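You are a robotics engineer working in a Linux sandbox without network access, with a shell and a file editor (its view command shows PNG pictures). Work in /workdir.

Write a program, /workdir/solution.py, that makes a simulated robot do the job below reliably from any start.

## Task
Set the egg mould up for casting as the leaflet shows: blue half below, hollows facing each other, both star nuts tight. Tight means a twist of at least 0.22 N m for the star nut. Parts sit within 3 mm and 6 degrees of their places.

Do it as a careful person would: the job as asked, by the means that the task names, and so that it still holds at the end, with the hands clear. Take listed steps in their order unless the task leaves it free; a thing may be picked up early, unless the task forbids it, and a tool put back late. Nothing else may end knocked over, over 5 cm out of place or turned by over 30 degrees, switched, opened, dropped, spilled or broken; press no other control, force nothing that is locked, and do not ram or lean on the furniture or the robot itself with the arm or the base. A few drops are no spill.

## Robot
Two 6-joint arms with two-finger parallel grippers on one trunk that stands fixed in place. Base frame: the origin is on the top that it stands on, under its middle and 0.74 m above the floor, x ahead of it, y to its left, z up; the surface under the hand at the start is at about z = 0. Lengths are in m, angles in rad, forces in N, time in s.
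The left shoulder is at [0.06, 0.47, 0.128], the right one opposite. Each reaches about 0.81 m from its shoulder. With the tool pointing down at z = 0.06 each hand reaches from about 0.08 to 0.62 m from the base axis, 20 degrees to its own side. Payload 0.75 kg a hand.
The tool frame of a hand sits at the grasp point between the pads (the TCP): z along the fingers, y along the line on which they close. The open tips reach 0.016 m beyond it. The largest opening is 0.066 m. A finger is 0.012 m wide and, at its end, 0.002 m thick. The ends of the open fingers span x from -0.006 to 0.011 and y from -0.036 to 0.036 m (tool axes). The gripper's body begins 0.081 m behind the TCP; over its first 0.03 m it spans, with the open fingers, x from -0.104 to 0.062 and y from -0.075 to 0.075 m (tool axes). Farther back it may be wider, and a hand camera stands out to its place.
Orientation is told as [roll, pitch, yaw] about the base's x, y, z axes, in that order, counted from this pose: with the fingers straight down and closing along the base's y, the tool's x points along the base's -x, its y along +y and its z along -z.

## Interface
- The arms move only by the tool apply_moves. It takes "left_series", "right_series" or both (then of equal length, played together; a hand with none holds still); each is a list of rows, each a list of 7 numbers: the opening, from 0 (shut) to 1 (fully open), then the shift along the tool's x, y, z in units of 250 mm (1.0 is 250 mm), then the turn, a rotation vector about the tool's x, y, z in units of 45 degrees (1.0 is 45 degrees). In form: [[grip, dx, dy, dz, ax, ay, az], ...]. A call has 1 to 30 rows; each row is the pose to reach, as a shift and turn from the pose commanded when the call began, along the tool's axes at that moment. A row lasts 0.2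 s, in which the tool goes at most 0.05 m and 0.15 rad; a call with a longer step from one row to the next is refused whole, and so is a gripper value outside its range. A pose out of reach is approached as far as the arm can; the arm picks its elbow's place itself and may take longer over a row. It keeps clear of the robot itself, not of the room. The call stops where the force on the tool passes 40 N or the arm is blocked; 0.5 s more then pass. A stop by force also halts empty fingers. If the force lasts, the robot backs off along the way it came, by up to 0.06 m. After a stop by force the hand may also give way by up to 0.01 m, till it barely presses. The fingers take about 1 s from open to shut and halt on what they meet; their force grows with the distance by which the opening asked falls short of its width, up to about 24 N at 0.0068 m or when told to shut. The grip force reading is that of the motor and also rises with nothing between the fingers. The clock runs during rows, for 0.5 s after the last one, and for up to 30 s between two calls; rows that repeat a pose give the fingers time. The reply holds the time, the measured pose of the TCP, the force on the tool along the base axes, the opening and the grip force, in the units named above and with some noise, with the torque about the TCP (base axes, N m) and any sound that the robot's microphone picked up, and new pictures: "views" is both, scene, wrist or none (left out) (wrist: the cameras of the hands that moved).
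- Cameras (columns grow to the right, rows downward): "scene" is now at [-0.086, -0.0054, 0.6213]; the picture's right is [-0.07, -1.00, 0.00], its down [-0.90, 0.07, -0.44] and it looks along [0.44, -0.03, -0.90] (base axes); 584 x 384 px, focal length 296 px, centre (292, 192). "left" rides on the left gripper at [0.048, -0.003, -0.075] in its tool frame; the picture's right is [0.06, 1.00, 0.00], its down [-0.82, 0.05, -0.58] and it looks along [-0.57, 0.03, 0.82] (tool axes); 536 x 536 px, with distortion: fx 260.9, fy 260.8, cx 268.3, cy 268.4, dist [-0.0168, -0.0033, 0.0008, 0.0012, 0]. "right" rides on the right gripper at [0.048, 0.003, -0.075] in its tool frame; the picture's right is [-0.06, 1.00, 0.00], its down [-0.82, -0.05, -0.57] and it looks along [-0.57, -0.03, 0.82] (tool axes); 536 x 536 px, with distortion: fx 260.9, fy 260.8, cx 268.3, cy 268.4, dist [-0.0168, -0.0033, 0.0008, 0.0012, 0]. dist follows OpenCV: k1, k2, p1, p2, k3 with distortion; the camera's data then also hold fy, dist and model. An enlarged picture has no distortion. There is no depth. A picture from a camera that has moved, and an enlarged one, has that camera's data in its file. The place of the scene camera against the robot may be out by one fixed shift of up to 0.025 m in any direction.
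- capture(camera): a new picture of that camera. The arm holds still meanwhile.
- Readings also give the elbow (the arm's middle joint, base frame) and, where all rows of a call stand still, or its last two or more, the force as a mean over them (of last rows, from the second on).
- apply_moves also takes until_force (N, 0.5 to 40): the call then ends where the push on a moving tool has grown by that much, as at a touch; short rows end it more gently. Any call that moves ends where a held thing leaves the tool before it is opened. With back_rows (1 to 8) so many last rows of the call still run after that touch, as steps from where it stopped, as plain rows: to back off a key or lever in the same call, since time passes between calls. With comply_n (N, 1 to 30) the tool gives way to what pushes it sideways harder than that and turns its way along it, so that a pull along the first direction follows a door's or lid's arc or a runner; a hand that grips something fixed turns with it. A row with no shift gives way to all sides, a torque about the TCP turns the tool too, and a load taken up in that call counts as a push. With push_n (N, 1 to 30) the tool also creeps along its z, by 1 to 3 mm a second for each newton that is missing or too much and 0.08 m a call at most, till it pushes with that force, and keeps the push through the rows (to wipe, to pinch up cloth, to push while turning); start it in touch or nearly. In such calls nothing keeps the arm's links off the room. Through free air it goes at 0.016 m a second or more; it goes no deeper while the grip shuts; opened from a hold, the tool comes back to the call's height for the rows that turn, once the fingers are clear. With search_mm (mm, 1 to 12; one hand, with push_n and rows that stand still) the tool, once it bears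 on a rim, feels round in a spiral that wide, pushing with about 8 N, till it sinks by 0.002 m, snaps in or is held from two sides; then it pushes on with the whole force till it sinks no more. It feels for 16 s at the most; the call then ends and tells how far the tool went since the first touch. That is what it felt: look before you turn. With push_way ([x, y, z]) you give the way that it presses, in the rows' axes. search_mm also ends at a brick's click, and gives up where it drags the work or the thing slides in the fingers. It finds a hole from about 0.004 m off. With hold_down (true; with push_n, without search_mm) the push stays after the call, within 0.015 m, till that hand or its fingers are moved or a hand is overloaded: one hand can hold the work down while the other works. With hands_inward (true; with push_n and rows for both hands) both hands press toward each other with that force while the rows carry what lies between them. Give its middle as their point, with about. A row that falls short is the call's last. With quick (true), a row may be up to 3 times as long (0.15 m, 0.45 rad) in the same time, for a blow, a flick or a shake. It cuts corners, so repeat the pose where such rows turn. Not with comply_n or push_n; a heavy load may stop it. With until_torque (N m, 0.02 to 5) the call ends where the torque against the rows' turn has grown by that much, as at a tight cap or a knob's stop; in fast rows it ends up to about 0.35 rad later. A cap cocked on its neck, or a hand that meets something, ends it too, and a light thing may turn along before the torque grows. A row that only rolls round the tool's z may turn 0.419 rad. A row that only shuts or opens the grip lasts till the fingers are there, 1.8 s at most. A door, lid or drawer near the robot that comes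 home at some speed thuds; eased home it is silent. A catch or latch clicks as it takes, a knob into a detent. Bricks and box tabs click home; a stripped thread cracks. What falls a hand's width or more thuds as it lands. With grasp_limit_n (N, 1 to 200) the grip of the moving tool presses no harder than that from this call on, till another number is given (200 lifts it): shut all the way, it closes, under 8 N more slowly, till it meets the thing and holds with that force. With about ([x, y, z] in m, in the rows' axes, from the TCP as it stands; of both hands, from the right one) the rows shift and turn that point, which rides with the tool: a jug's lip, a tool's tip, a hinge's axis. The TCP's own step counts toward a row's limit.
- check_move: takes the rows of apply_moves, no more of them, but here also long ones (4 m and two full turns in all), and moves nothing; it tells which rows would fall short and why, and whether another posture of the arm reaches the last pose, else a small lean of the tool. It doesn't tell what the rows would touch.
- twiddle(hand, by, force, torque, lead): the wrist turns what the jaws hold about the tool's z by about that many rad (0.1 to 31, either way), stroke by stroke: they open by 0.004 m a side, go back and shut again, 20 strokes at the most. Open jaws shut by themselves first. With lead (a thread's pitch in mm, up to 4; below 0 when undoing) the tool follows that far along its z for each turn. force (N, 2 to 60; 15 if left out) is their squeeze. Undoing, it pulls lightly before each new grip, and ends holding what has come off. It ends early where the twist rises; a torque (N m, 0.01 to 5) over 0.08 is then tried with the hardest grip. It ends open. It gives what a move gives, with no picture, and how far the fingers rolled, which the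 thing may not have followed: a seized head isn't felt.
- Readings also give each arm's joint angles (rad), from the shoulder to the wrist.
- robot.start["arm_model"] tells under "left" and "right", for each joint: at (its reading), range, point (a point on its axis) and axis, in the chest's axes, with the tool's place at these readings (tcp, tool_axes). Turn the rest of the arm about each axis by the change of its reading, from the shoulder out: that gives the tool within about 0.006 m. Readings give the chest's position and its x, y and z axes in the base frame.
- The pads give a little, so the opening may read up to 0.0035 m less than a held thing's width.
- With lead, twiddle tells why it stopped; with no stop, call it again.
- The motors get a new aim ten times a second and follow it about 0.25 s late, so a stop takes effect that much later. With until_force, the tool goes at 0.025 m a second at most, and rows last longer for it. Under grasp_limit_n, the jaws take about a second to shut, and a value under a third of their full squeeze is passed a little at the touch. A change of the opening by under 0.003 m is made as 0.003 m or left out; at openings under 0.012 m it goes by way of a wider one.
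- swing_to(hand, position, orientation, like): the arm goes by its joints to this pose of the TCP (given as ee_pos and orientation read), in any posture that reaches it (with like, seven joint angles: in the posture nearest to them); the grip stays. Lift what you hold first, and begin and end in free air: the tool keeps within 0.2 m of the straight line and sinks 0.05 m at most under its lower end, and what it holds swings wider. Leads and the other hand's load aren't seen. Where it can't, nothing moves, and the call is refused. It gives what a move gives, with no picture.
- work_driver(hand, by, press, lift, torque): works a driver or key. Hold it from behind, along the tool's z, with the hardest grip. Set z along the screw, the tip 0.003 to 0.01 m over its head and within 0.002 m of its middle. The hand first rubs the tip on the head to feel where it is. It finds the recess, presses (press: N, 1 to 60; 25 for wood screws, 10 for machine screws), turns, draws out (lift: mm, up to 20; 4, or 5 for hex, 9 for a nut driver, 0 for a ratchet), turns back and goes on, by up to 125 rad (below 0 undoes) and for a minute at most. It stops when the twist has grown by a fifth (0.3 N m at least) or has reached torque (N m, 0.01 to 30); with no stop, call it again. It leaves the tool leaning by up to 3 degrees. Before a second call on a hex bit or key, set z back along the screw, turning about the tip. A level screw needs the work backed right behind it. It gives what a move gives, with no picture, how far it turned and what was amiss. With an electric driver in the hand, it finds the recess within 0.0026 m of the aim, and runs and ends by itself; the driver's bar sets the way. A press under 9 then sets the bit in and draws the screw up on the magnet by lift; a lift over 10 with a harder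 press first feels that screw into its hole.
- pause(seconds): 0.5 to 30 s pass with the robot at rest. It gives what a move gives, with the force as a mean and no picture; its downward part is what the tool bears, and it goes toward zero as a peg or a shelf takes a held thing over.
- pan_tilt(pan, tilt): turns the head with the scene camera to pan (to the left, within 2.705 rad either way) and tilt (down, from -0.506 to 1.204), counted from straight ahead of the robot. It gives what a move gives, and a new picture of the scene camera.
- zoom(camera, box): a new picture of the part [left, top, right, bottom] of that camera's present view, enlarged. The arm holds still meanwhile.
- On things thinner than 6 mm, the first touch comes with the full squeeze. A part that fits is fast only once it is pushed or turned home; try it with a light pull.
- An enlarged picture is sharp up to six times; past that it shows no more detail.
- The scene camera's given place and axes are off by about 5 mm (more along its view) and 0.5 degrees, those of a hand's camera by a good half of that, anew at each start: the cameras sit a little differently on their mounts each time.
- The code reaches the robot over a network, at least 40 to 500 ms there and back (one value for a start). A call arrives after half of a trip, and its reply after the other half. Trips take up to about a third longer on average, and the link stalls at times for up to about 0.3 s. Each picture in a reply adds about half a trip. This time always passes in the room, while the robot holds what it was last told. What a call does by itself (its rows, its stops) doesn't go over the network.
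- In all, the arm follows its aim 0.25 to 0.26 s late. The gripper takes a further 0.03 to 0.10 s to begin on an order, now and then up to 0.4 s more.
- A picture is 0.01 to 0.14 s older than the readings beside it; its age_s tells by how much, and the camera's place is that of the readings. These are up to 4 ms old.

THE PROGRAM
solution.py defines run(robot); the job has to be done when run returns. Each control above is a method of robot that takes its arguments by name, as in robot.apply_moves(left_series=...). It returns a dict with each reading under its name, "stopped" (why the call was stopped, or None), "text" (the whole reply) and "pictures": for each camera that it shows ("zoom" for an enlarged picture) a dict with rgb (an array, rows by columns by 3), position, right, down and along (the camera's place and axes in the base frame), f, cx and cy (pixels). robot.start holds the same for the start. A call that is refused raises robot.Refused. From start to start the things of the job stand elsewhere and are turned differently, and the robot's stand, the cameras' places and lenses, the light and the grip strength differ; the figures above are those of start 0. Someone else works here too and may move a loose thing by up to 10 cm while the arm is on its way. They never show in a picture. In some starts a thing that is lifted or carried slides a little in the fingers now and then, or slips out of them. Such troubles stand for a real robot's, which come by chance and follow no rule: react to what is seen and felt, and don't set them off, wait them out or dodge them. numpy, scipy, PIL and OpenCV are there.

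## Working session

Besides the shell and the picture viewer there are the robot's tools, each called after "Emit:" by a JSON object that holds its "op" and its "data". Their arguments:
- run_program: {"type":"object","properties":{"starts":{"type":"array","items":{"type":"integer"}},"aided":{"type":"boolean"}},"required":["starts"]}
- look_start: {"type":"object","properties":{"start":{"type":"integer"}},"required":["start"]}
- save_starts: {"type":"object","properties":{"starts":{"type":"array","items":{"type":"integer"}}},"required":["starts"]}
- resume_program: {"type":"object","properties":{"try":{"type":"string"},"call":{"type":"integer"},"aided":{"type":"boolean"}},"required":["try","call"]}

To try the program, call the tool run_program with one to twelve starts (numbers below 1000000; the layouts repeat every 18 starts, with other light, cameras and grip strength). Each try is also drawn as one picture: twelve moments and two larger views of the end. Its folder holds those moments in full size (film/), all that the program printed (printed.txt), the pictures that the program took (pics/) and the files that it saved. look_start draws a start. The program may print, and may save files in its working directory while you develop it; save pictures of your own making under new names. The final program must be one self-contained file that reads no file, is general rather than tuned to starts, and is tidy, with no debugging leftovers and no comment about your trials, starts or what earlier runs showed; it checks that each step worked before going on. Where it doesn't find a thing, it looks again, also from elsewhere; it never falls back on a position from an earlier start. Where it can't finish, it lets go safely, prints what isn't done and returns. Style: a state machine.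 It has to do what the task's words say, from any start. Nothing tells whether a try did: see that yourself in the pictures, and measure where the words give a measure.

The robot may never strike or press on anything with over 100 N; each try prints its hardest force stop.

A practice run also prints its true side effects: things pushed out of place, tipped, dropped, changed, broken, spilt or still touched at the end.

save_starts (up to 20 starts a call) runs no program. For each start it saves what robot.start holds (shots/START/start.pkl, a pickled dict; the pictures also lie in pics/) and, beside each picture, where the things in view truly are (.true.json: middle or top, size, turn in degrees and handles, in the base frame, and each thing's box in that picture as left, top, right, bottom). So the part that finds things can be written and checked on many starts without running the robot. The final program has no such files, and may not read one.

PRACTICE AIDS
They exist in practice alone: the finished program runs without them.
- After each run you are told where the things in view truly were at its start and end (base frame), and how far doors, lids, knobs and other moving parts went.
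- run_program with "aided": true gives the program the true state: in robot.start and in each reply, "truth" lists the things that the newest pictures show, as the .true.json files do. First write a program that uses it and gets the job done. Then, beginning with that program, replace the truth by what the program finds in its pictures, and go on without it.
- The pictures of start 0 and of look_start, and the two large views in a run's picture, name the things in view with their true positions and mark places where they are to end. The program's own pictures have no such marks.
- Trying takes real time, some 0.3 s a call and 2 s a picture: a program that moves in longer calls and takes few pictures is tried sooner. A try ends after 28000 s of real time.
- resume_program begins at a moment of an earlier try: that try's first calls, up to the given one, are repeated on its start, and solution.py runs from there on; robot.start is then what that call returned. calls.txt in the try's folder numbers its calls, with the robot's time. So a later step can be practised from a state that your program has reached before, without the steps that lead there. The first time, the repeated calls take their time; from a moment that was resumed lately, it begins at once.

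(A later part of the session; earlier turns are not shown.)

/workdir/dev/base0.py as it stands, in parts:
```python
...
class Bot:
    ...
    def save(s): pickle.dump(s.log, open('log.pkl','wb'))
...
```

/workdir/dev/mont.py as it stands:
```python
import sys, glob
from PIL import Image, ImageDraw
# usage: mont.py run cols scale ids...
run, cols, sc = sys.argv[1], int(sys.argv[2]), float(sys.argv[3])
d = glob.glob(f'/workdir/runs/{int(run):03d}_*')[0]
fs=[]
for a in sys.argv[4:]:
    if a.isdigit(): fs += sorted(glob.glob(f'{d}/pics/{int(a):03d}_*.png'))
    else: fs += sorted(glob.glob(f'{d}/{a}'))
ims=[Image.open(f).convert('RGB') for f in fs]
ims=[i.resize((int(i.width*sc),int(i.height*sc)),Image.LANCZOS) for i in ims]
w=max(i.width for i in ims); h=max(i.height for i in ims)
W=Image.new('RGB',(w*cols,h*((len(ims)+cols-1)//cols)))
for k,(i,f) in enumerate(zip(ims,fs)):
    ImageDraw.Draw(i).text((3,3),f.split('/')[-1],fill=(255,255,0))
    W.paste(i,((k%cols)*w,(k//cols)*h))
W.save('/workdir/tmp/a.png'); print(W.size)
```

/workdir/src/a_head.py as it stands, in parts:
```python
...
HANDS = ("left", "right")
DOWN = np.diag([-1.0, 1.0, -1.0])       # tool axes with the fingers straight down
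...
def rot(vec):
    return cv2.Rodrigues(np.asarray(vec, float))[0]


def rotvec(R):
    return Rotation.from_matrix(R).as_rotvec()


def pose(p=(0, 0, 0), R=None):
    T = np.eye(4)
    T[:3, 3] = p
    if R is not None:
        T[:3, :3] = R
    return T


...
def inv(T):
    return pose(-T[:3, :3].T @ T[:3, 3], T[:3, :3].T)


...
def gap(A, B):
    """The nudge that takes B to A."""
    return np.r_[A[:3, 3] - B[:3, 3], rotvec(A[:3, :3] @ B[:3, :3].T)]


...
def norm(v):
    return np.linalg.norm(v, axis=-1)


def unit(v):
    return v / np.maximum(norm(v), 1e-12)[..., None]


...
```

View /workdir/start0/pics/000_scene.png

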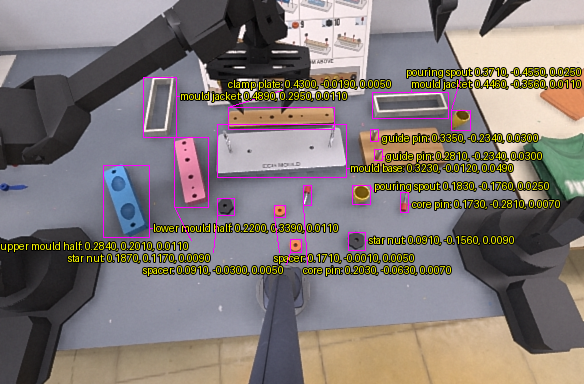

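```bash
cd /workdir; cat shots/2/pics/000_scene.true.json | head -c 3500; echo; ls runs/005_start2/pics | head -100; cat runs/005_start2/calls.txt | head -20; python3 -c "
import pickle
s=pickle.load(open('shots/2/start.pkl','rb'))
print(s.keys()); print(s['arm_model']); print(s['text'])"
```

```text
{"time_s": 0.0, "things": [{"name": "lower mould half", "centre": [0.159, 0.207, 0.011], "size": [0.17, 0.044, 0.022], "yaw": -109.0, "tilt": 0, "foot_top_z": [0.0, 0.022], "box": [139, 262, 219, 297]}, {"name": "upper mould half", "centre": [0.385, 0.255, 0.011], "size": [0.17, 0.044, 0.022], "yaw": -86.0, "tilt": 0, "foot_top_z": [0.0, 0.022], "box": [134, 188, 202, 216]}, {"name": "clamp plate", "centre": [0.446, -0.007, 0.005], "size": [0.27, 0.05, 0.01], "yaw": -90.0, "tilt": 0, "foot_top_z": [0.0, 0.01], "box": [216, 163, 306, 188]}, {"name": "guide pin", "centre": [0.281, -0.234, 0.03], "size": [0.01, 0.01, 0.052], "yaw": -90.0, "tilt": 0, "foot_top_z": [0.004, 0.056], "box": [348, 199, 354, 209]}, {"name": "mould jacket", "centre": [0.503, 0.36, 0.011], "size": [0.183, 0.057, 0.021], "yaw": 92.0, "tilt": 0, "foot_top_z": [0.0, 0.021], "box": [102, 161, 171, 188]}, {"name": "spacer", "centre": [0.305, 0.291, 0.005], "size": [0.024, 0.024, 0.009], "yaw": 178.0, "tilt": 0, "foot_top_z": [0.0, 0.009], "box": [147, 225, 158, 235]}, {"name": "core pin", "centre": [0.131, -0.331, 0.007], "size": [0.014, 0.014, 0.046], "yaw": -71.0, "tilt": 90, "foot_top_z": [0.0, 0.014], "box": [398, 248, 413, 266]}, {"name": "pouring spout", "centre": [0.317, -0.475, 0.025], "size": [0.034, 0.034, 0.05], "yaw": -113.0, "tilt": 0, "foot_top_z": [0.0, 0.05], "box": [422, 175, 437, 192]}, {"name": "guide pin", "centre": [0.335, -0.234, 0.03], "size": [0.01, 0.01, 0.052], "yaw": -90.0, "tilt":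 0, "foot_top_z": [0.004, 0.056], "box": [342, 183, 348, 193]}, {"name": "mould jacket", "centre": [0.582, -0.307, 0.011], "size": [0.183, 0.057, 0.021], "yaw": -26.0, "tilt": 0, "foot_top_z": [0.0, 0.021], "box": [331, 114, 357, 156]}, {"name": "spacer", "centre": [0.161, -0.228, 0.005], "size": [0.024, 0.024, 0.009], "yaw": 0.0, "tilt": 0, "foot_top_z": [0.0, 0.009], "box": [355, 246, 365, 257]}, {"name": "core pin", "centre": [0.213, -0.205, 0.007], "size": [0.014, 0.014, 0.046], "yaw": -48.0, "tilt": 90, "foot_top_z": [0.0, 0.014], "box": [338, 229, 354, 241]}, {"name": "pouring spout", "centre": [0.437, -0.387, 0.025], "size": [0.034, 0.034, 0.05], "yaw": 138.0, "tilt": 0, "foot_top_z": [0.0, 0.05], "box": [378, 149, 391, 165]}, {"name": "star nut", "centre": [0.293, 0.217, 0.009], "size": [0.035, 0.035, 0.017], "yaw": 38.0, "tilt": 0, "foot_top_z": [0.0, 0.017], "box": [173, 222, 188, 236]}, {"name": "star nut", "centre": [0.166, 0.063, 0.009], "size": [0.035, 0.035, 0.017], "yaw": 25.0, "tilt": 0, "foot_top_z": [0.0, 0.017], "box": [234, 259, 250, 275]}, {"name": "long clock hand", "centre": [0.371, 0.623, 0.005], "size": [0.016, 0.082, 0.01], "yaw": -90.0, "tilt": 0, "foot_top_z": [0.0, 0.01], "box": [14, 213, 33, 240]}]}
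000_left.json
000_left.png
000_right.json
000_right.png
000_scene.json
000_scene.png
001_right.json
001_right.png
002_right.json
002_right.png
003_right.json
003_right.png
005_right.json
005_right.png
006_right.json
006_right.png
007_right.json
007_right.png
009_right.json
009_right.png
010_right.json
010_right.png
011_right.json
011_right.png
013_right.json
013_right.png
014_right.json
014_right.png
017_right.json
017_right.png
019_right.json
019_right.png
020_right.json
020_right.png
022_right.json
022_right.png
023_right.json
023_right.png
024_right.json
024_right.png
025_right.json
025_right.png
026_right.json
026_right.png
028_right.json
028_right.png
029_right.json
029_right.png
030_right.json
030_right.png
032_right.json
032_right.png
034_right.json
034_right.png
035_right.json
035_right.png
036_right.json
036_right.png
038_right.json
038_right.png
039_right.json
039_right.png
040_right.json
040_right.png
042_zoom.json
042_zoom.png
043_right.json
043_right.png
044_zoom.json
044_zoom.png
045_right.json
045_right.png
047_zoom.json
047_zoom.png
048_right.json
048_right.png
049_zoom.json
049_zoom.png
050_right.json
050_right.png
052_right.json
052_right.png
053_zoom.json
053_zoom.png
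054_right.json
054_right.png
055_zoom.json
055_zoom.png
058_left.json
058_left.png
059_left.json
059_left.png
061_left.json
061_left.png
062_left.json
062_left.png
063_left.json
063_left.png
065_left.json
065_left.png
1 2.7 s apply_moves
2 4.3 s apply_moves
3 6.2 s apply_moves
4 8.6 s apply_moves
5 10.4 s apply_moves
6 12.8 s apply_moves
7 14.4 s apply_moves
8 16.2 s apply_moves
9 18.7 s apply_moves
10 20.9 s apply_moves
11 24.1 s apply_moves
12 26.9 s apply_moves
13 29.8 s apply_moves
14 31.8 s apply_moves
15 35.0 s apply_moves
16 36.2 s apply_moves
17 37.4 s apply_moves
18 38.6 s apply_moves
19 39.9 s apply_moves
20 41.1 s apply_moves
dict_keys(['stopped', 'text', 'clock', 'left_ee_pos', 'left_orientation', 'left_contact_force', 'left_moment', 'left_opening', 'left_grip_force', 'left_joint angles', 'left_elbow', 'right_ee_pos', 'right_orientation', 'right_contact_force', 'right_moment', 'right_opening', 'right_grip_force', 'right_joint angles', 'right_elbow', 'chest position', 'chest axes', 'head pan, tilt', 'pictures', 'arm_model'])
{'left': {'at': [0.00349, -0.06615, 0.0, 1.73241, -0.00192, 1.49034, 0.00244], 'range': [[-3.05433, 3.05433], [-1.81514, 1.22173], [0.0, 0.0], [0.03491, 3.10669], [-3.05433, 3.05433], [-1.8326, 2.19911], [-3.05433, 3.05433]], 'point': [[0.06, 0.47, -0.048], [0.06, 0.47, 0.0], [0.06, 0.47, 0.0], [0.0996, 0.4699, 0.3033], [0.2987, 0.4692, 0.2843], [0.3982, 0.4688, 0.2747], [0.3966, 0.469, 0.17]], 'axis': [[0.0, 0.0, -1.0], [0.0034, 1.0, 0.0], [0.0, 0.0, 0.0], [0.0034, 1.0, 0.0], [-0.9954, 0.0034, 0.0953], [0.0036, 1.0, 0.0019], [0.0149, -0.002, 0.9999]], 'slides': [False, False, False, False, False, False, False], 'tcp': [0.3953, 0.4692, 0.075], 'tool_axes': [[-0.9999, 0.0004, 0.0142], [0.0005, 1.0, 0.002], [-0.0142, 0.002, -0.9999]]}, 'right':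 {'at': [0.45117, -0.14032, 0.0, 1.38911, -0.00105, 1.9059, 0.44907], 'range': [[-3.05433, 3.05433], [-1.81514, 1.22173], [0.0, 0.0], [0.03491, 3.10669], [-3.05433, 3.05433], [-1.8326, 2.19911], [-3.05433, 3.05433]], 'point': [[0.06, -0.47, -0.048], [0.06, -0.47, 0.0], [0.06, -0.47, 0.0], [0.0753, -0.4626, 0.3054], [0.246, -0.3799, 0.3687], [0.3314, -0.3385, 0.4004], [0.3302, -0.3392, 0.2956]], 'axis': [[0.0, 0.0, 1.0], [-0.4359, 0.9, 0.0], [0.0, 0.0, 0.0], [-0.4359, 0.9, 0.0], [0.8537, 0.4135, 0.3165], [-0.4356, 0.9001, -0.001], [-0.0114, -0.0067, -0.9999]], 'slides': [False, False, False, False, False, False, False], 'tcp': [0.3292, -0.3399, 0.2006], 'tool_axes': [[-0.9999, -0.0009, 0.0106], [-0.0009, 1.0, -0.0067], [-0.0106, -0.0067, -0.9999]]}}
clock: 0.0
left_ee_pos: [0.3953, 0.4694, 0.2031]
left_orientation: [0.001, 0.014, 0.0]
left_contact_force: [-0.6, -0.2, -0.5]
left_moment: [-0.01, 0.01, -0.02]
left_opening: 0.066
left_grip_force: 0.1
left_joint angles: [0.003, -0.066, 0.0, 1.733, -0.002, 1.491, 0.002]
left_elbow: [0.0989, 0.4701, 0.4308]
right_ee_pos: [0.3294, -0.3397, 0.3286]
right_orientation: [-0.007, 0.011, 0.002]
right_contact_force: [0.0, -0.8, -0.5]
right_moment: [0.0, 0.0, 0.03]
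right_opening: 0.066
right_grip_force: 0.0
right_joint angles: [0.45, -0.14, 0.0, 1.389, -0.002, 1.906, 0.449]
right_elbow: [0.0749, -0.4632, 0.4331]
chest position: [-0.0, 0.0001, 0.1281]
chest axes: [[1.0, 0.0004, 0.0], [-0.0004, 1.0, 0.0], [0.0, 0.0, 1.0]]
head pan, tilt: [-0.157, 0.942]
```

```bash
cd /workdir; ls runs/002_start0/pics runs/003_start2/pics | grep png | tr '\n' ' '; python3 dev/mont.py 5 3 0.8 40 42 44 45 52 54
```

```text
000_left.png 000_right.png 000_scene.png 001_zoom.png 002_zoom.png 003_zoom.png 004_zoom.png 005_zoom.png 006_zoom.png 007_zoom.png 008_scene.png 000_left.png 000_right.png 000_scene.png 001_zoom.png 002_zoom.png 003_zoom.png 004_zoom.png 005_right.png 006_zoom.png 008_right.png 009_zoom.png 010_right.png 011_zoom.png 012_right.png 014_zoom.png 015_right.png 016_zoom.png 017_right.png 018_zoom.png 020_left.png 021_zoom.png 022_left.png 023_zoom.png 025_left.png 026_zoom.png 027_left.png 028_zoom.png (1284, 856)
```

View /workdir/tmp/a.png

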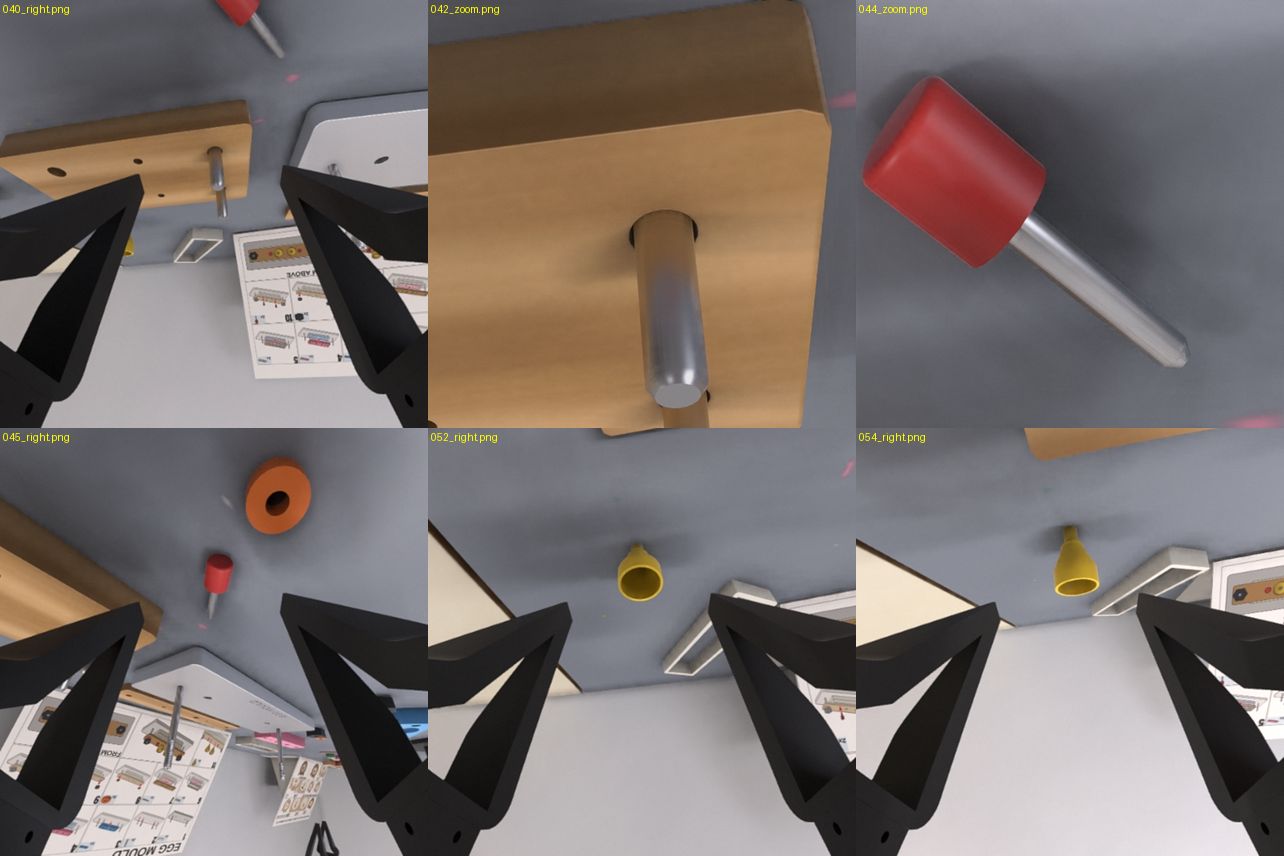

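```bash
cd /workdir; python3 dev/mont.py 2 2 1.1 1 2 3 4 5 6
```

```text
(1178, 1767)
```

View /workdir/tmp/a.png

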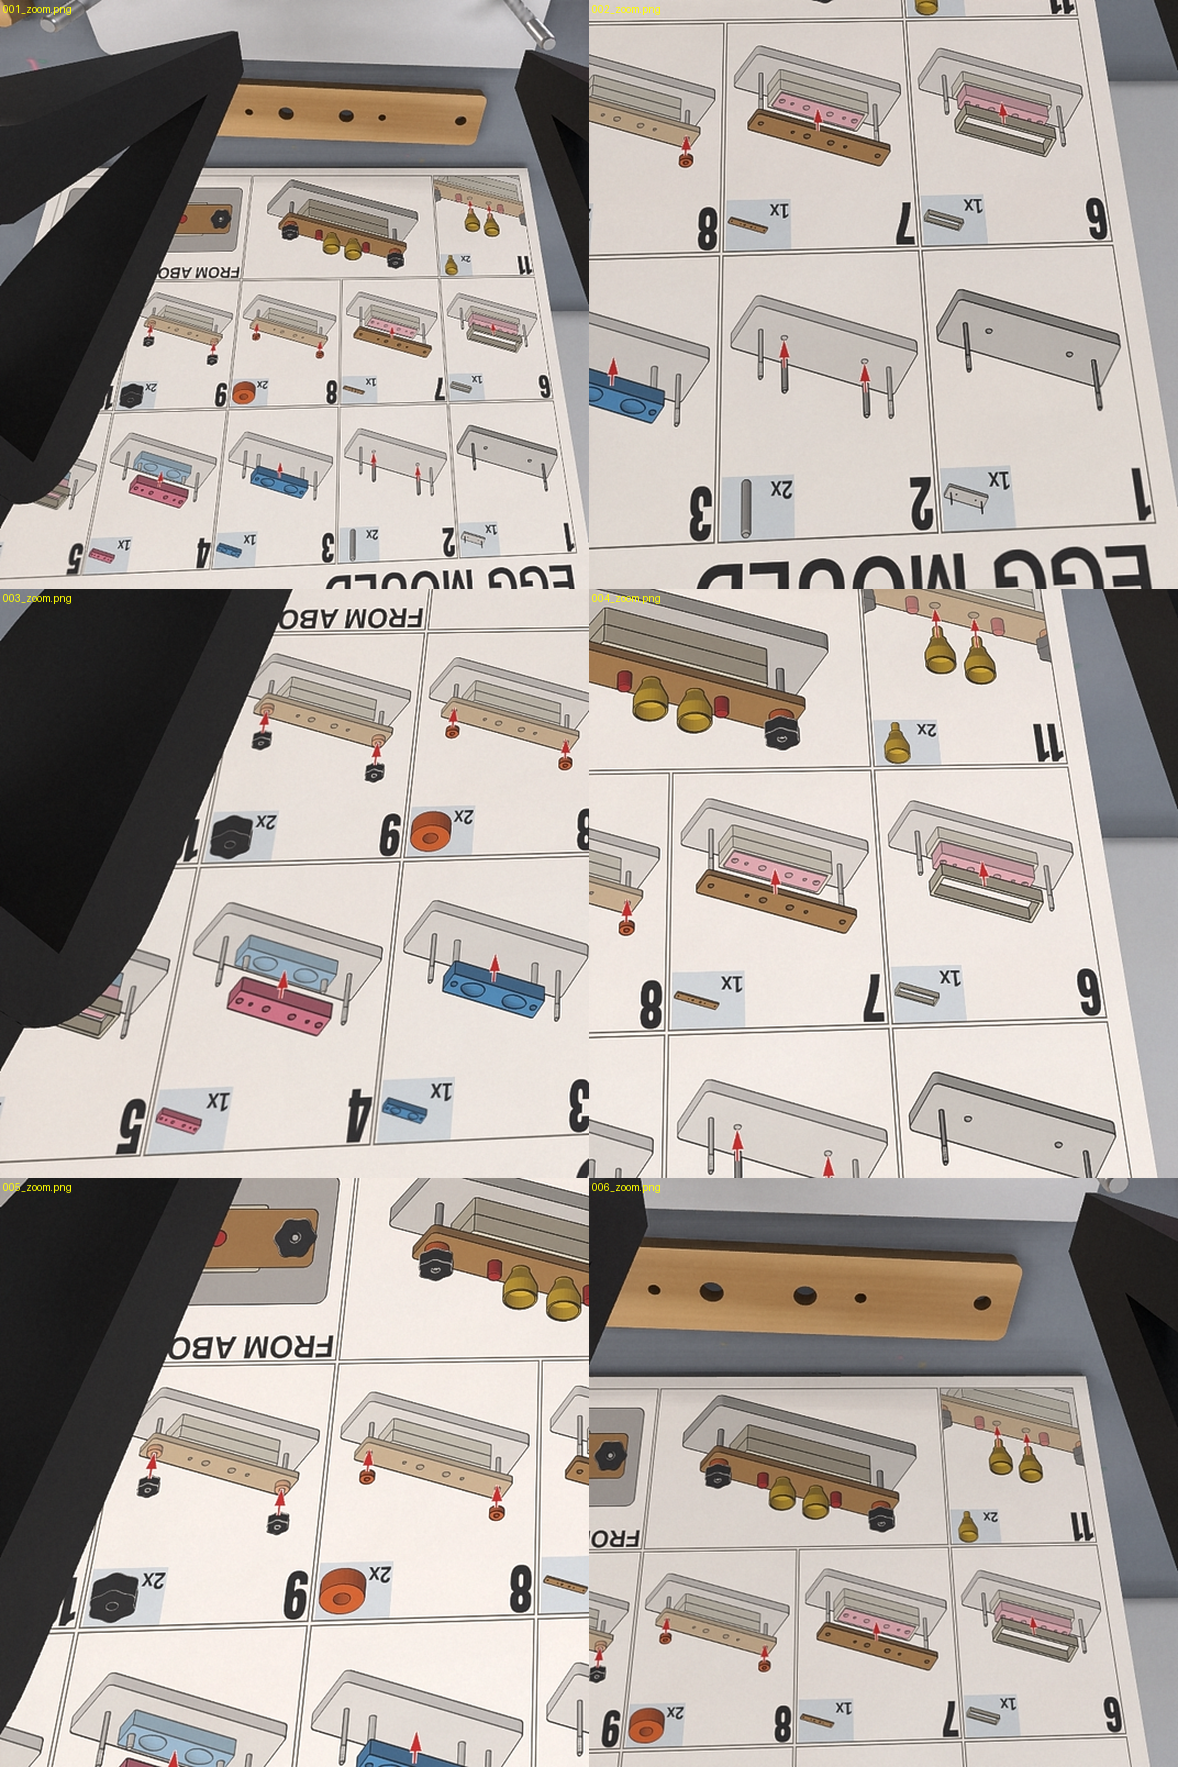

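```bash
cd /workdir; cat > dev/lay.py <<'E'
import json,glob
AB={'lower mould half':'blue','upper mould half':'pink','clamp plate':'plate','guide pin':'gp','mould jacket':'jk','spacer':'sp','core pin':'cp','pouring spout':'spt','star nut':'nut','mould base':'base'}
def things(n):
    out=[]
    for f in sorted(glob.glob(f'/workdir/shots/{n}/pics/*.true.json')):
        for t in json.load(open(f))['things']:
            if not any(o['name']==t['name'] and o.get('centre')==t.get('centre') for o in out): out.append(t)
    return out
if __name__=='__main__':
    for n in range(18):
        T=things(n); s=''
        for t in sorted(T,key=lambda t:t['name']):
            c=t.get('centre') or t.get('top')
            nm=AB.get(t['name'],t['name'])
            if any(k in nm for k in ('clock','tile','shirt')): continue
            s+=f" {nm}({c[0]*100:.0f},{c[1]*100:.0f}"+(f",{t.get('yaw',0):.0f}" if nm not in('gp','sp','spt','nut') else '')+(f" T{t['tilt']}" if t.get('tilt') not in (0,90,None) else '')+')'
        print(n,s)
    print([t for n in range(18) for t in things(n) if 'leaf' in t['name'] or 'base' in t['name'] or 'block' in t['name']][:4])
E
python3 dev/lay.py
```

```text
0  plate(43,-2,-91) cp(20,-6,72) cp(17,-28,-112) gp(28,-23) gp(34,-23) blue(22,34,-154) base(32,-1,-90) jk(49,30,0) jk(45,-36,90) spt(18,-18) spt(37,-46) sp(17,-0) sp(9,-3) nut(19,12) nut(9,-16) pink(28,20,14)
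1  plate(42,-1,-91) cp(12,-8,168) cp(34,-42,55) gp(29,-21) gp(35,-21) blue(11,20,-76) base(32,-1,-90) jk(41,34,117) jk(46,-27,71) spt(19,-2) spt(18,-24) sp(19,-8) sp(46,17) nut(7,-8) nut(17,-36) pink(25,30,80)
2  plate(45,-1,-90) cp(13,-33,-71) cp(21,-20,-48) gp(28,-23) gp(34,-23) blue(16,21,-109) jk(50,36,92) jk(58,-31,-26) spt(32,-48) spt(44,-39) sp(30,29) sp(16,-23) nut(29,22) nut(17,6) pink(38,26,-86)
3  plate(43,1,-85) cp(26,-44,-134) cp(4,-28,-57) gp(28,-23) gp(34,-23) blue(30,24,-68) base(32,-1,-90) jk(52,35,-126) jk(56,-29,-179) spt(24,-33) spt(50,-42) sp(8,-21) sp(19,-20) nut(34,42) nut(14,-16) pink(11,19,-3)
4  plate(45,-10,74) cp(31,-18,86) cp(22,-22,11) gp(28,-23) gp(34,-23) blue(51,34,101) base(32,-1,-90) jk(43,34,-93) jk(54,-40,-111) spt(30,-46) spt(14,-33) sp(14,-2) sp(21,-11) nut(13,22) nut(16,-16) pink(32,36,-100)
5  plate(47,-2,-86) cp(14,-6,-21) cp(22,-42,-56) gp(29,-23) gp(34,-22) blue(16,32,-5) jk(48,28,-18) jk(46,-29,-102) pin block(33,-29,-81) spt(22,-18) spt(22,-7) sp(9,16) sp(10,-16) nut(17,24) nut(20,9) pink(30,26,-94)
6  plate(38,0,-87) cp(44,-23,142) cp(38,-17,-111) gp(23,-23) gp(28,-23) blue(10,21,18) jk(38,29,104) jk(46,-37,46) spt(10,-34) spt(32,-48) sp(15,-20) sp(2,-11) nut(9,-0) nut(18,10) pink(26,27,-80)
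7  plate(44,2,-88) cp(23,-27,177) cp(12,-31,-78) gp(28,-23) gp(34,-23) blue(22,23,-22) jk(51,34,133) jk(52,-38,138) spt(48,-16) spt(23,-46) sp(50,11) sp(20,-13) nut(14,5) nut(15,-22) pink(36,28,-87)
8  plate(44,-1,-89) cp(50,-7,94) cp(30,-44,95) gp(28,-23) gp(34,-23) blue(21,28,-112) base(32,-1,-90) jk(46,25,85) jk(47,-26,-80) spt(13,-28) spt(39,-24) sp(21,-16) sp(17,-12) nut(17,7) nut(10,-4) pink(33,25,-83)
9  plate(38,-1,-90) cp(23,-35,86 T28) cp(13,-10,34) gp(26,-26) gp(31,-26) blue(12,11,-100) base(27,-1,-90) jk(46,36,35) jk(45,-34,-89) spt(15,-35) spt(18,-19) sp(17,-1) sp(33,-19) nut(13,29) nut(8,-21) pink(31,20,-12)
10  plate(42,-1,-91) cp(13,-25,172) cp(10,-16,150) gp(28,-23) gp(34,-23) blue(10,25,152) jk(50,33,-16) jk(52,-36,-1) pin block(31,-30,-90) spt(18,-33) spt(17,-13) sp(23,12) sp(19,-1) nut(12,12) nut(11,-1) pink(34,28,-76)
11  plate(44,-2,-95) cp(23,-40,90) cp(16,-17,51) gp(28,-21) gp(34,-21) blue(15,24,153) jk(56,30,79) jk(54,-40,23) pin block(31,-28,-89) spt(11,-11) spt(42,-20) sp(15,6) sp(41,24) nut(10,1) nut(19,-30) pink(30,33,-96)
12  plate(44,-19,-88) cp(7,-34,-99) cp(21,-32,-39) gp(29,-34) gp(34,-34) blue(9,14,-96) jk(46,26,-173) jk(50,-49,-126) spt(19,-22) spt(48,-26) sp(11,-8) sp(17,-3) nut(56,14) nut(19,5) pink(31,22,-101)
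13  plate(38,1,-93) cp(3,-10,106) cp(44,-2,7) gp(22,-21) gp(27,-21) blue(9,18,-157) jk(39,34,-93) jk(45,-31,-137) pin block(25,-28,-88) spt(42,-45) spt(40,-18) sp(14,-14) sp(14,2) nut(18,33) nut(18,-5) pink(29,30,-97)
14  plate(42,-10,-89) cp(14,-27,110) cp(48,-2,-163) gp(30,-25) gp(35,-25) blue(12,26,83) base(32,-1,-90) jk(42,31,105) jk(60,-34,-26) spt(20,-40) spt(22,-18) sp(18,22) sp(23,10) nut(18,-11) nut(18,-32) pink(27,26,-79)
15  plate(47,-9,92) cp(46,-36,150) cp(40,-18,41) gp(27,-33) gp(33,-33) blue(12,21,78) jk(50,24,-73) jk(48,-50,55) pin block(30,-40,-88) spt(18,-19) spt(20,-45) sp(16,-2) sp(19,-30) nut(9,-8) nut(6,-33) pink(36,15,-120)
16  plate(44,-9,99) cp(11,-36,70) cp(38,-48,26) gp(28,-33) gp(34,-33) blue(11,10,176) jk(48,24,-93) jk(52,-43,-2) pin block(31,-40,-90) spt(44,-34) spt(23,-54) sp(24,19) sp(14,-0) nut(7,-12) nut(19,-30) pink(38,21,-78)
17  plate(43,7,-86) cp(45,-10,65) cp(42,-20,23) gp(28,-23) gp(34,-23) blue(21,28,-25) base(32,-1,-90) jk(52,34,26) jk(48,-39,-41) spt(35,-48) spt(18,-14) sp(17,-21) sp(21,-30) nut(21,-5) nut(13,10) pink(36,38,85)
[{'name': 'mould base', 'centre': [0.323, -0.012, 0.049], 'size': [0.3, 0.11, 0.098], 'yaw': -90.0, 'tilt': 0, 'foot_top_z': [0.0, 0.098], 'box': [54, 99, 396, 229]}, {'name': 'mould base', 'centre': [0.323, -0.012, 0.049], 'size': [0.3, 0.11, 0.098], 'yaw': -90.0, 'tilt': 0, 'foot_top_z': [0.0, 0.098], 'box': [-12, -6, 406, 177]}, {'name': 'mould base', 'centre': [0.323, -0.012, 0.049], 'size': [0.3, 0.11, 0.098], 'yaw': -90.0, 'tilt': 0, 'foot_top_z': [0.0, 0.098], 'box': [84, 114, 412, 235]}, {'name': 'mould base', 'centre': [0.323, -0.012, 0.049], 'size': [0.3, 0.11, 0.098], 'yaw': -90.0, 'tilt': 0, 'foot_top_z': [0.0, 0.098], 'box': [84, 106, 417, 229]}]
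```

```bash
cd /workdir; python3 - <<'E'
from PIL import Image
ims=[Image.open(f'shots/{n}/pics/000_scene.png').convert('RGB') for n in (1,3,6,9,12,13,15,16,17)]
W=Image.new('RGB',(584*3,384*3))
for k,i in enumerate(ims): W.paste(i,((k%3)*584,(k//3)*384))
W.save('tmp/a.png')
E
```

```text
(no output)
```

View /workdir/tmp/a.png

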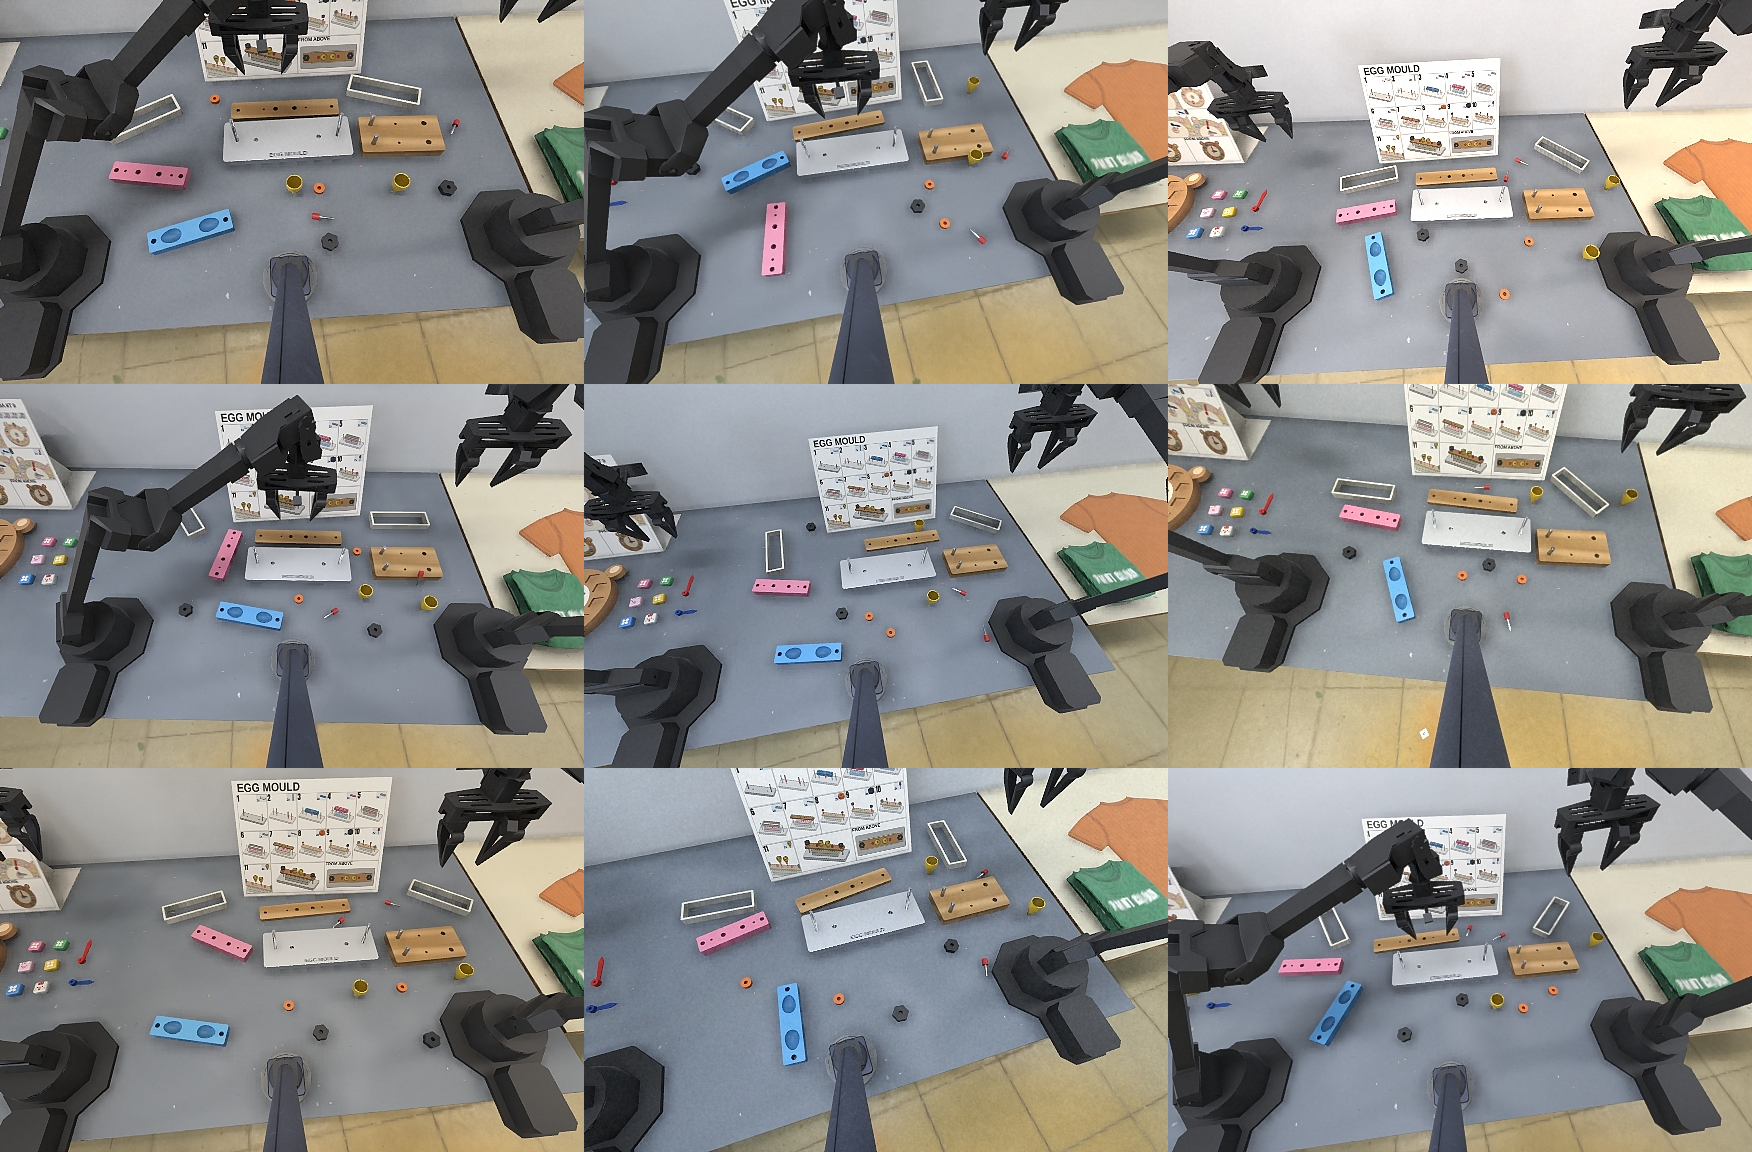

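```bash
cd /workdir; cat > src/d_kin.py <<'E'

# ---------------------------------------------------------------- arm kinematics

def turned(axis, angles):
    """Rotation matrices about y (axis 1) or z (axis 2) for an array of angles."""
    c, s = np.cos(angles), np.sin(angles)
    R = np.zeros(np.shape(angles) + (3, 3))
    i, j = (axis + 1) % 3, (axis + 2) % 3
    R[..., axis, axis], R[..., i, i], R[..., j, j], R[..., i, j], R[..., j, i] = 1, c, c, -s, s
    return R


class Chain:
    """Waist, shoulder, elbow and a three-axis wrist; both arms are counted like the right one."""

    def __init__(self, model, chest):
        point, at = np.array(model["point"]), np.array(model["at"])
        self.shoulder = point[1] + chest
        self.upper, self.fore = norm(point[3] - point[1]), norm(point[5] - point[3])
        self.hand = norm(np.array(model["tcp"]) - point[5])
        elbow, wrist = (unit(v) for v in (point[3] - point[1], point[5] - point[3]))
        self.crook = at[3] - np.arccos(elbow @ wrist)
        self.limits = np.delete(model["range"], 2, 0).T + [[0.08], [-0.08]]
        self.limits[0, [0, 2, 3, 4]] = -2.0, self.crook + 0.45, -1.7, 0.3     # clear of singular postures
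        self.limits[1, [0, 3]] = 2.0, 1.7

    def links(self, q):
        """Elbow and wrist points and tool poses for joint angles of any leading shape."""
        q = np.moveaxis(np.asarray(q, float), -1, 0)
        waist = turned(2, q[0])
        elbow = self.shoulder + self.upper * (waist @ turned(1, q[1] + self.crook))[..., 2]
        fore = waist @ turned(1, q[1] + q[2])
        wrist = elbow + self.fore * fore[..., 2]
        T = np.zeros(q.shape[1:] + (4, 4))
        T[..., :3, :3] = fore @ turned(2, q[3]) @ turned(1, q[4]) @ turned(2, q[5])
        T[..., :3, 3], T[..., 3, 3] = wrist + self.hand * T[..., :3, 2], 1
        return elbow, wrist, T

    def tool(self, q):
        return self.links(q)[2]

    def joints(self, T):
        w = T[..., :3, 3] - self.hand * T[..., :3, 2] - self.shoulder
        a, b, d = self.upper, self.fore, norm(w)
        waist = np.arctan2(w[..., 1], w[..., 0])
        lean = np.arctan2(norm(w[..., :2]), w[..., 2]) - np.arccos(np.clip((a * a + d * d - b * b) / (2 * a * d), -1, 1))
        bend = np.arccos(np.clip((d * d - a * a - b * b) / (2 * a * b), -1, 1))
        R = np.swapaxes(turned(2, waist) @ turned(1, lean + bend), -1, -2) @ T[..., :3, :3]
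        return np.stack([waist, lean - self.crook, bend + self.crook, np.arctan2(R[..., 1, 2], R[..., 0, 2]),
                         np.arccos(np.clip(R[..., 2, 2], -1, 1)), np.arctan2(R[..., 2, 1], -R[..., 2, 0])], -1)

    def room(self, q):
        """How far (rad) the joint nearest to its limit is from it; below 0 is out of reach."""
        return np.minimum(q - self.limits[0], self.limits[1] - q).min(-1)

E
cat > dev/e4.py <<'E'
import pickle
def rd(r,h): return pose(r[h+'_ee_pos'],Rotation.from_euler('xyz',r[h+'_orientation']).as_matrix()@DOWN)
def run(robot):
    st=robot.start; C={h:Chain(st['arm_model'][h],st['chest position']) for h in HANDS}
    aim={}; log=[]
    def rec(tag,r): log.append((tag,r['clock'],{h:(C[h].joints(aim[h]),C[h].joints(rd(r,h)),r[h+'_contact_force'],r[h+'_moment']) for h in aim}))
    def swing(h,p,e):
        r=robot.swing_to(hand=h,position=[float(x) for x in p],orientation=[float(x) for x in e]); aim[h]=pose(p,Rotation.from_euler('xyz',e).as_matrix()@DOWN); rec('swing',r); return r
    def rows(Q,tag):
        kw={}
        for h in HANDS:
            T=[inv(aim[h])@C[h].tool(q) for q in Q[h]]
            kw[h+'_series']=[[1.0,*map(float,t[:3,3]/.25),*map(float,rotvec(t[:3,:3])/(np.pi/4))] for t in T]
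            aim[h]=C[h].tool(Q[h][-1])
        r=robot.apply_moves(**kw); rec(tag,r)
        if r['stopped']: print(r['stopped'])
    def step(d,tag,n=1):
        rows({h:[C[h].joints(aim[h])+np.array(d)*(i+1)/n for i in range(n)] for h in HANDS},tag)
    for k,(r,z,pitch) in enumerate(((.25,.14,0),(.40,.14,0),(.53,.14,0),(.58,.14,.5))):
        for h,s in (('left',1),('right',-1)):
            a=-s*0.55
            R=rot((0,0,a))@rot((0,-pitch,0))
            t0=robot.start['clock'] if not log else log[-1][1]
            rr=swing(h,C[h].shoulder*(1,1,0)+(r*np.cos(a),r*np.sin(a),z),Rotation.from_matrix(R).as_euler('xyz'))
            if k==0: print(rr['text'][:300],rr['clock']-t0)
        v=np.array([1,-1,1,1,-1,1.])
        step(v*.05,'up',2); rec('pause',robot.pause(seconds=1.0)); rec('pause',robot.pause(seconds=3.0))
        step(-v*.05,'down',2); rec('pause',robot.pause(seconds=1.0))
        step(v*.05,'up',2); step(-v*.05,'down',2)
        if k in (1,2):
            u=np.array([1,4,2.5,1.5,1.5,1.5])*1e-3
            for i in range(12): step(v*u,'creepup')
            for i in range(12): step(-v*u,'creepdown')
    pickle.dump(log,open('log.pkl','wb'))
E
cat src/a_head.py src/d_kin.py dev/e4.py > solution.py
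python3 - <<'E'
exec(open('/workdir/solution.py').read())
st=pickle.load(open('/workdir/shots/0/start.pkl','rb'))
np.set_printoptions(precision=4,suppress=True)
for h in HANDS:
    c=Chain(st['arm_model'][h],st['chest position']); q=c.joints(rd(st,h)); print(c.crook,c.upper,c.fore,c.hand,q,st[h+'_joint angles'],gap(c.tool(q),rd(st,h)),c.limits)
E
```

```text
0.1959491978150223 0.30586810883124116 0.3000587275851179 0.1998321545697789 [-1.1025  0.5939  0.7394 -0.0007  1.8266 -1.0976] [1.103, 0.593, 0.0, 0.738, 0.002, 1.827, 1.098] [-0.  0.  0. -0. -0. -0.] [[-2.     -1.7351  0.6459 -1.7     0.3    -2.9743]
 [ 2.      1.1417  3.0267  1.7     2.1191  2.9743]]
0.19574529671739294 0.30588687451409224 0.300025682234038 0.19971852693228034 [ 0.6463 -0.1077  1.369  -0.0013  1.8938  0.6439] [0.646, -0.108, 0.0, 1.368, 0.0, 1.895, 0.642] [ 0.  0. -0.  0. -0. -0.] [[-2.     -1.7351  0.6457 -1.7     0.3    -2.9743]
 [ 2.      1.1417  3.0267  1.7     2.1191  2.9743]]
```

Emit:
{"op": "run_program", "data": {"starts": [2,6], "aided": true}}

```text
start 2: the program ran to its end; ended at 116 s after 84 calls; force stops 0; side effects: em leaflet is still touched; picture: runs/006_start2/film.png
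truly, at the start (base frame, m): lower mould half middle [0.159, 0.207, 0.011], turned -109.0 degrees; upper mould half middle [0.385, 0.255, 0.011], turned -86.0 degrees; clamp plate middle [0.446, -0.007, 0.005], turned -90.0 degrees; guide pin middle [0.281, -0.234, 0.03], turned -90.0 degrees; mould jacket middle [0.503, 0.36, 0.011], turned 92.0 degrees; spacer middle [0.305, 0.291, 0.005], turned 178.0 degrees; core pin middle [0.131, -0.331, 0.007], turned -71.0 degrees; pouring spout middle [0.317, -0.475, 0.025], turned -113.0 degrees; guide pin middle [0.335, -0.234, 0.03], turned -90.0 degrees; mould jacket middle [0.582, -0.307, 0.011], turned -26.0 degrees; spacer middle [0.161, -0.228, 0.005], turned 0.0 degrees; core pin middle [0.213, -0.205, 0.007], turned -48.0 degrees; pouring spout middle [0.437, -0.387, 0.025], turned 138.0 degrees; star nut middle [0.293, 0.217, 0.009], turned 38.0 degrees; star nut middle [0.166, 0.063, 0.009], turned 25.0 degrees; long clock hand middle [0.371, 0.623, 0.005], turned -90.0 degrees
truly, at the end (base frame, m): lower mould half middle [0.159, 0.207, 0.011], turned -109.0 degrees; upper mould half middle [0.385, 0.255, 0.011], turned -86.0 degrees; clamp plate middle [0.446, -0.007, 0.005], turned -90.0 degrees; guide pin middle [0.281, -0.234, 0.03], turned -90.0 degrees; mould jacket middle [0.503, 0.36, 0.011], turned 92.0 degrees; spacer middle [0.305, 0.291, 0.005], turned 178.0 degrees; core pin middle [0.131, -0.331, 0.007], turned -71.0 degrees; pouring spout middle [0.317, -0.475, 0.025], turned -113.0 degrees; guide pin middle [0.335, -0.234, 0.03], turned -90.0 degrees; mould jacket middle [0.582, -0.307, 0.011], turned -26.0 degrees; spacer middle [0.161, -0.228, 0.005], turned 0.0 degrees; core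 pin middle [0.213, -0.205, 0.007], turned -48.0 degrees; pouring spout middle [0.437, -0.387, 0.025], turned 138.0 degrees; star nut middle [0.293, 0.217, 0.009], turned 38.0 degrees; star nut middle [0.166, 0.063, 0.009], turned 25.0 degrees; leaflet middle [0.613, -0.012, 0.133], turned -85.0 degrees
clock: 1.5
left_ee_pos: [0.2735, 0.3403, 0.1364]
left_orientation: [0.0, 0.019, -0.545]
left_contact_force: [3.0, -2.3, 0.8]
left_moment: [0.09, 0.08, -0.02]
left_opening: 0.066
left_grip_force: 0.1
left_joint angles: [0.546, -0.295, 0.0, 2.192, 0.0, 1.265, 0.0]
left_elbow: [0.034, 0.4859, 0.432]
ri 1.5
clock: 3.5
left_ee_pos: [0.273, 0.3405, 0.136]
left_orientation: [0.0, 0.021, -0.546]
left_contact_force: [3.7, -2.3, 0.3]
left_moment: [0.07, 0.06, 0.01]
left_opening: 0.066
left_grip_force: 0.1
left_joint angles: [0.546, -0.297, 0.0, 2.196, 0.0, 1.264, 0.0]
left_elbow: [0.034, 0.4859, 0.432]
right 2.0

start 6: the program ran to its end; ended at 116 s after 84 calls; force stops 0; side effects: em leaflet is still touched; picture: runs/006_start6/film.png
truly, at the start (base frame, m): lower mould half middle [0.101, 0.213, 0.011], turned 18.0 degrees; upper mould half middle [0.257, 0.272, 0.011], turned -80.0 degrees; clamp plate middle [0.383, 0.0, 0.005], turned -87.0 degrees; guide pin middle [0.231, -0.234, 0.03], turned -90.0 degrees; mould jacket middle [0.381, 0.286, 0.011], turned 104.0 degrees; spacer middle [0.147, -0.195, 0.005], turned -126.0 degrees; core pin middle [0.435, -0.232, 0.007], turned 142.0 degrees; pouring spout middle [0.099, -0.336, 0.025], turned 120.0 degrees; guide pin middle [0.285, -0.234, 0.03], turned -90.0 degrees; mould jacket middle [0.463, -0.373, 0.011], turned 46.0 degrees; spacer middle [0.015, -0.107, 0.005], turned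 -54.0 degrees; core pin middle [0.378, -0.169, 0.007], turned -111.0 degrees; pouring spout middle [0.317, -0.483, 0.025], turned 175.0 degrees; star nut middle [0.087, -0.004, 0.009], turned 66.0 degrees; star nut middle [0.178, 0.101, 0.009], turned -107.0 degrees; long clock hand middle [0.321, 0.623, 0.005], turned -90.0 degrees
truly, at the end (base frame, m): lower mould half middle [0.101, 0.213, 0.011], turned 18.0 degrees; upper mould half middle [0.257, 0.272, 0.011], turned -80.0 degrees; clamp plate middle [0.383, 0.0, 0.005], turned -87.0 degrees; guide pin middle [0.231, -0.234, 0.03], turned -90.0 degrees; mould jacket middle [0.381, 0.286, 0.011], turned 104.0 degrees; spacer middle [0.147, -0.195, 0.005], turned -126.0 degrees; core pin middle [0.435, -0.232, 0.007], turned 142.0 degrees; pouring spout middle [0.099, -0.336, 0.025], turned 120.0 degrees; guide pin middle [0.285, -0.234, 0.03], turned -90.0 degrees; mould jacket middle [0.463, -0.373, 0.011], turned 46.0 degrees; spacer middle [0.015, -0.107, 0.005], turned -54.0 degrees; core pin middle [0.378, -0.169, 0.007], turned -111.0 degrees; pouring spout middle [0.317, -0.483, 0.025], turned 175.0 degrees; star nut middle [0.087, -0.004, 0.009], turned 66.0 degrees; star nut middle [0.178, 0.101, 0.009], turned -107.0 degrees; leaflet middle [0.604, 0.056, 0.133], turned -90.0 degrees
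clock: 1.5
left_ee_pos: [0.2736, 0.3402, 0.1363]
left_orientation: [0.0, 0.017, -0.548]
left_contact_force: [4.0, -1.3, 1.2]
left_moment: [0.04, 0.1, 0.01]
left_opening: 0.0659
left_grip_force: 0.1
left_joint angles: [0.546, -0.297, 0.0, 2.194, 0.0, 1.262, -0.002]
left_elbow: [0.0339, 0.4859, 0.4321 1.5
clock: 3.4
left_ee_pos: [0.2732, 0.3404, 0.136]
left_orientation: [0.0, 0.017, -0.548]
left_contact_force: [3.8, -2.0, 0.1]
left_moment: [0.07, 0.1, 0.02]
left_opening: 0.0659
left_grip_force: 0.0
left_joint angles: [0.546, -0.298, 0.0, 2.196, 0.0, 1.262, -0.002]
left_elbow: [0.033, 0.4861, 0.4318]
 1.9
```

```bash
cd /workdir; ls -la --time-style=full-iso runs/
```

```text
total 32
drwxr-xr-x 8 agent agent 4096 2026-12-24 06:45:01.073843255 +0000 .
drwxr-xr-x 9 agent agent 4096 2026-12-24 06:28:10.366403306 +0000 ..
drwxr-xr-x 4 agent agent 4096 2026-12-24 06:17:29.225917438 +0000 002_start0
drwxr-xr-x 4 agent agent 4096 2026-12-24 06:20:33.217909175 +0000 003_start2
drwxr-xr-x 4 agent agent 4096 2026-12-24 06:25:14.537896541 +0000 004_start2
drwxr-xr-x 4 agent agent 4096 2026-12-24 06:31:10.181880570 +0000 005_start2
drwxr-xr-x 4 agent agent 4096 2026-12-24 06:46:41.569838742 +0000 006_start2
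drwxr-xr-x 4 agent agent 4096 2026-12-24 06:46:51.125838313 +0000 006_start6
```

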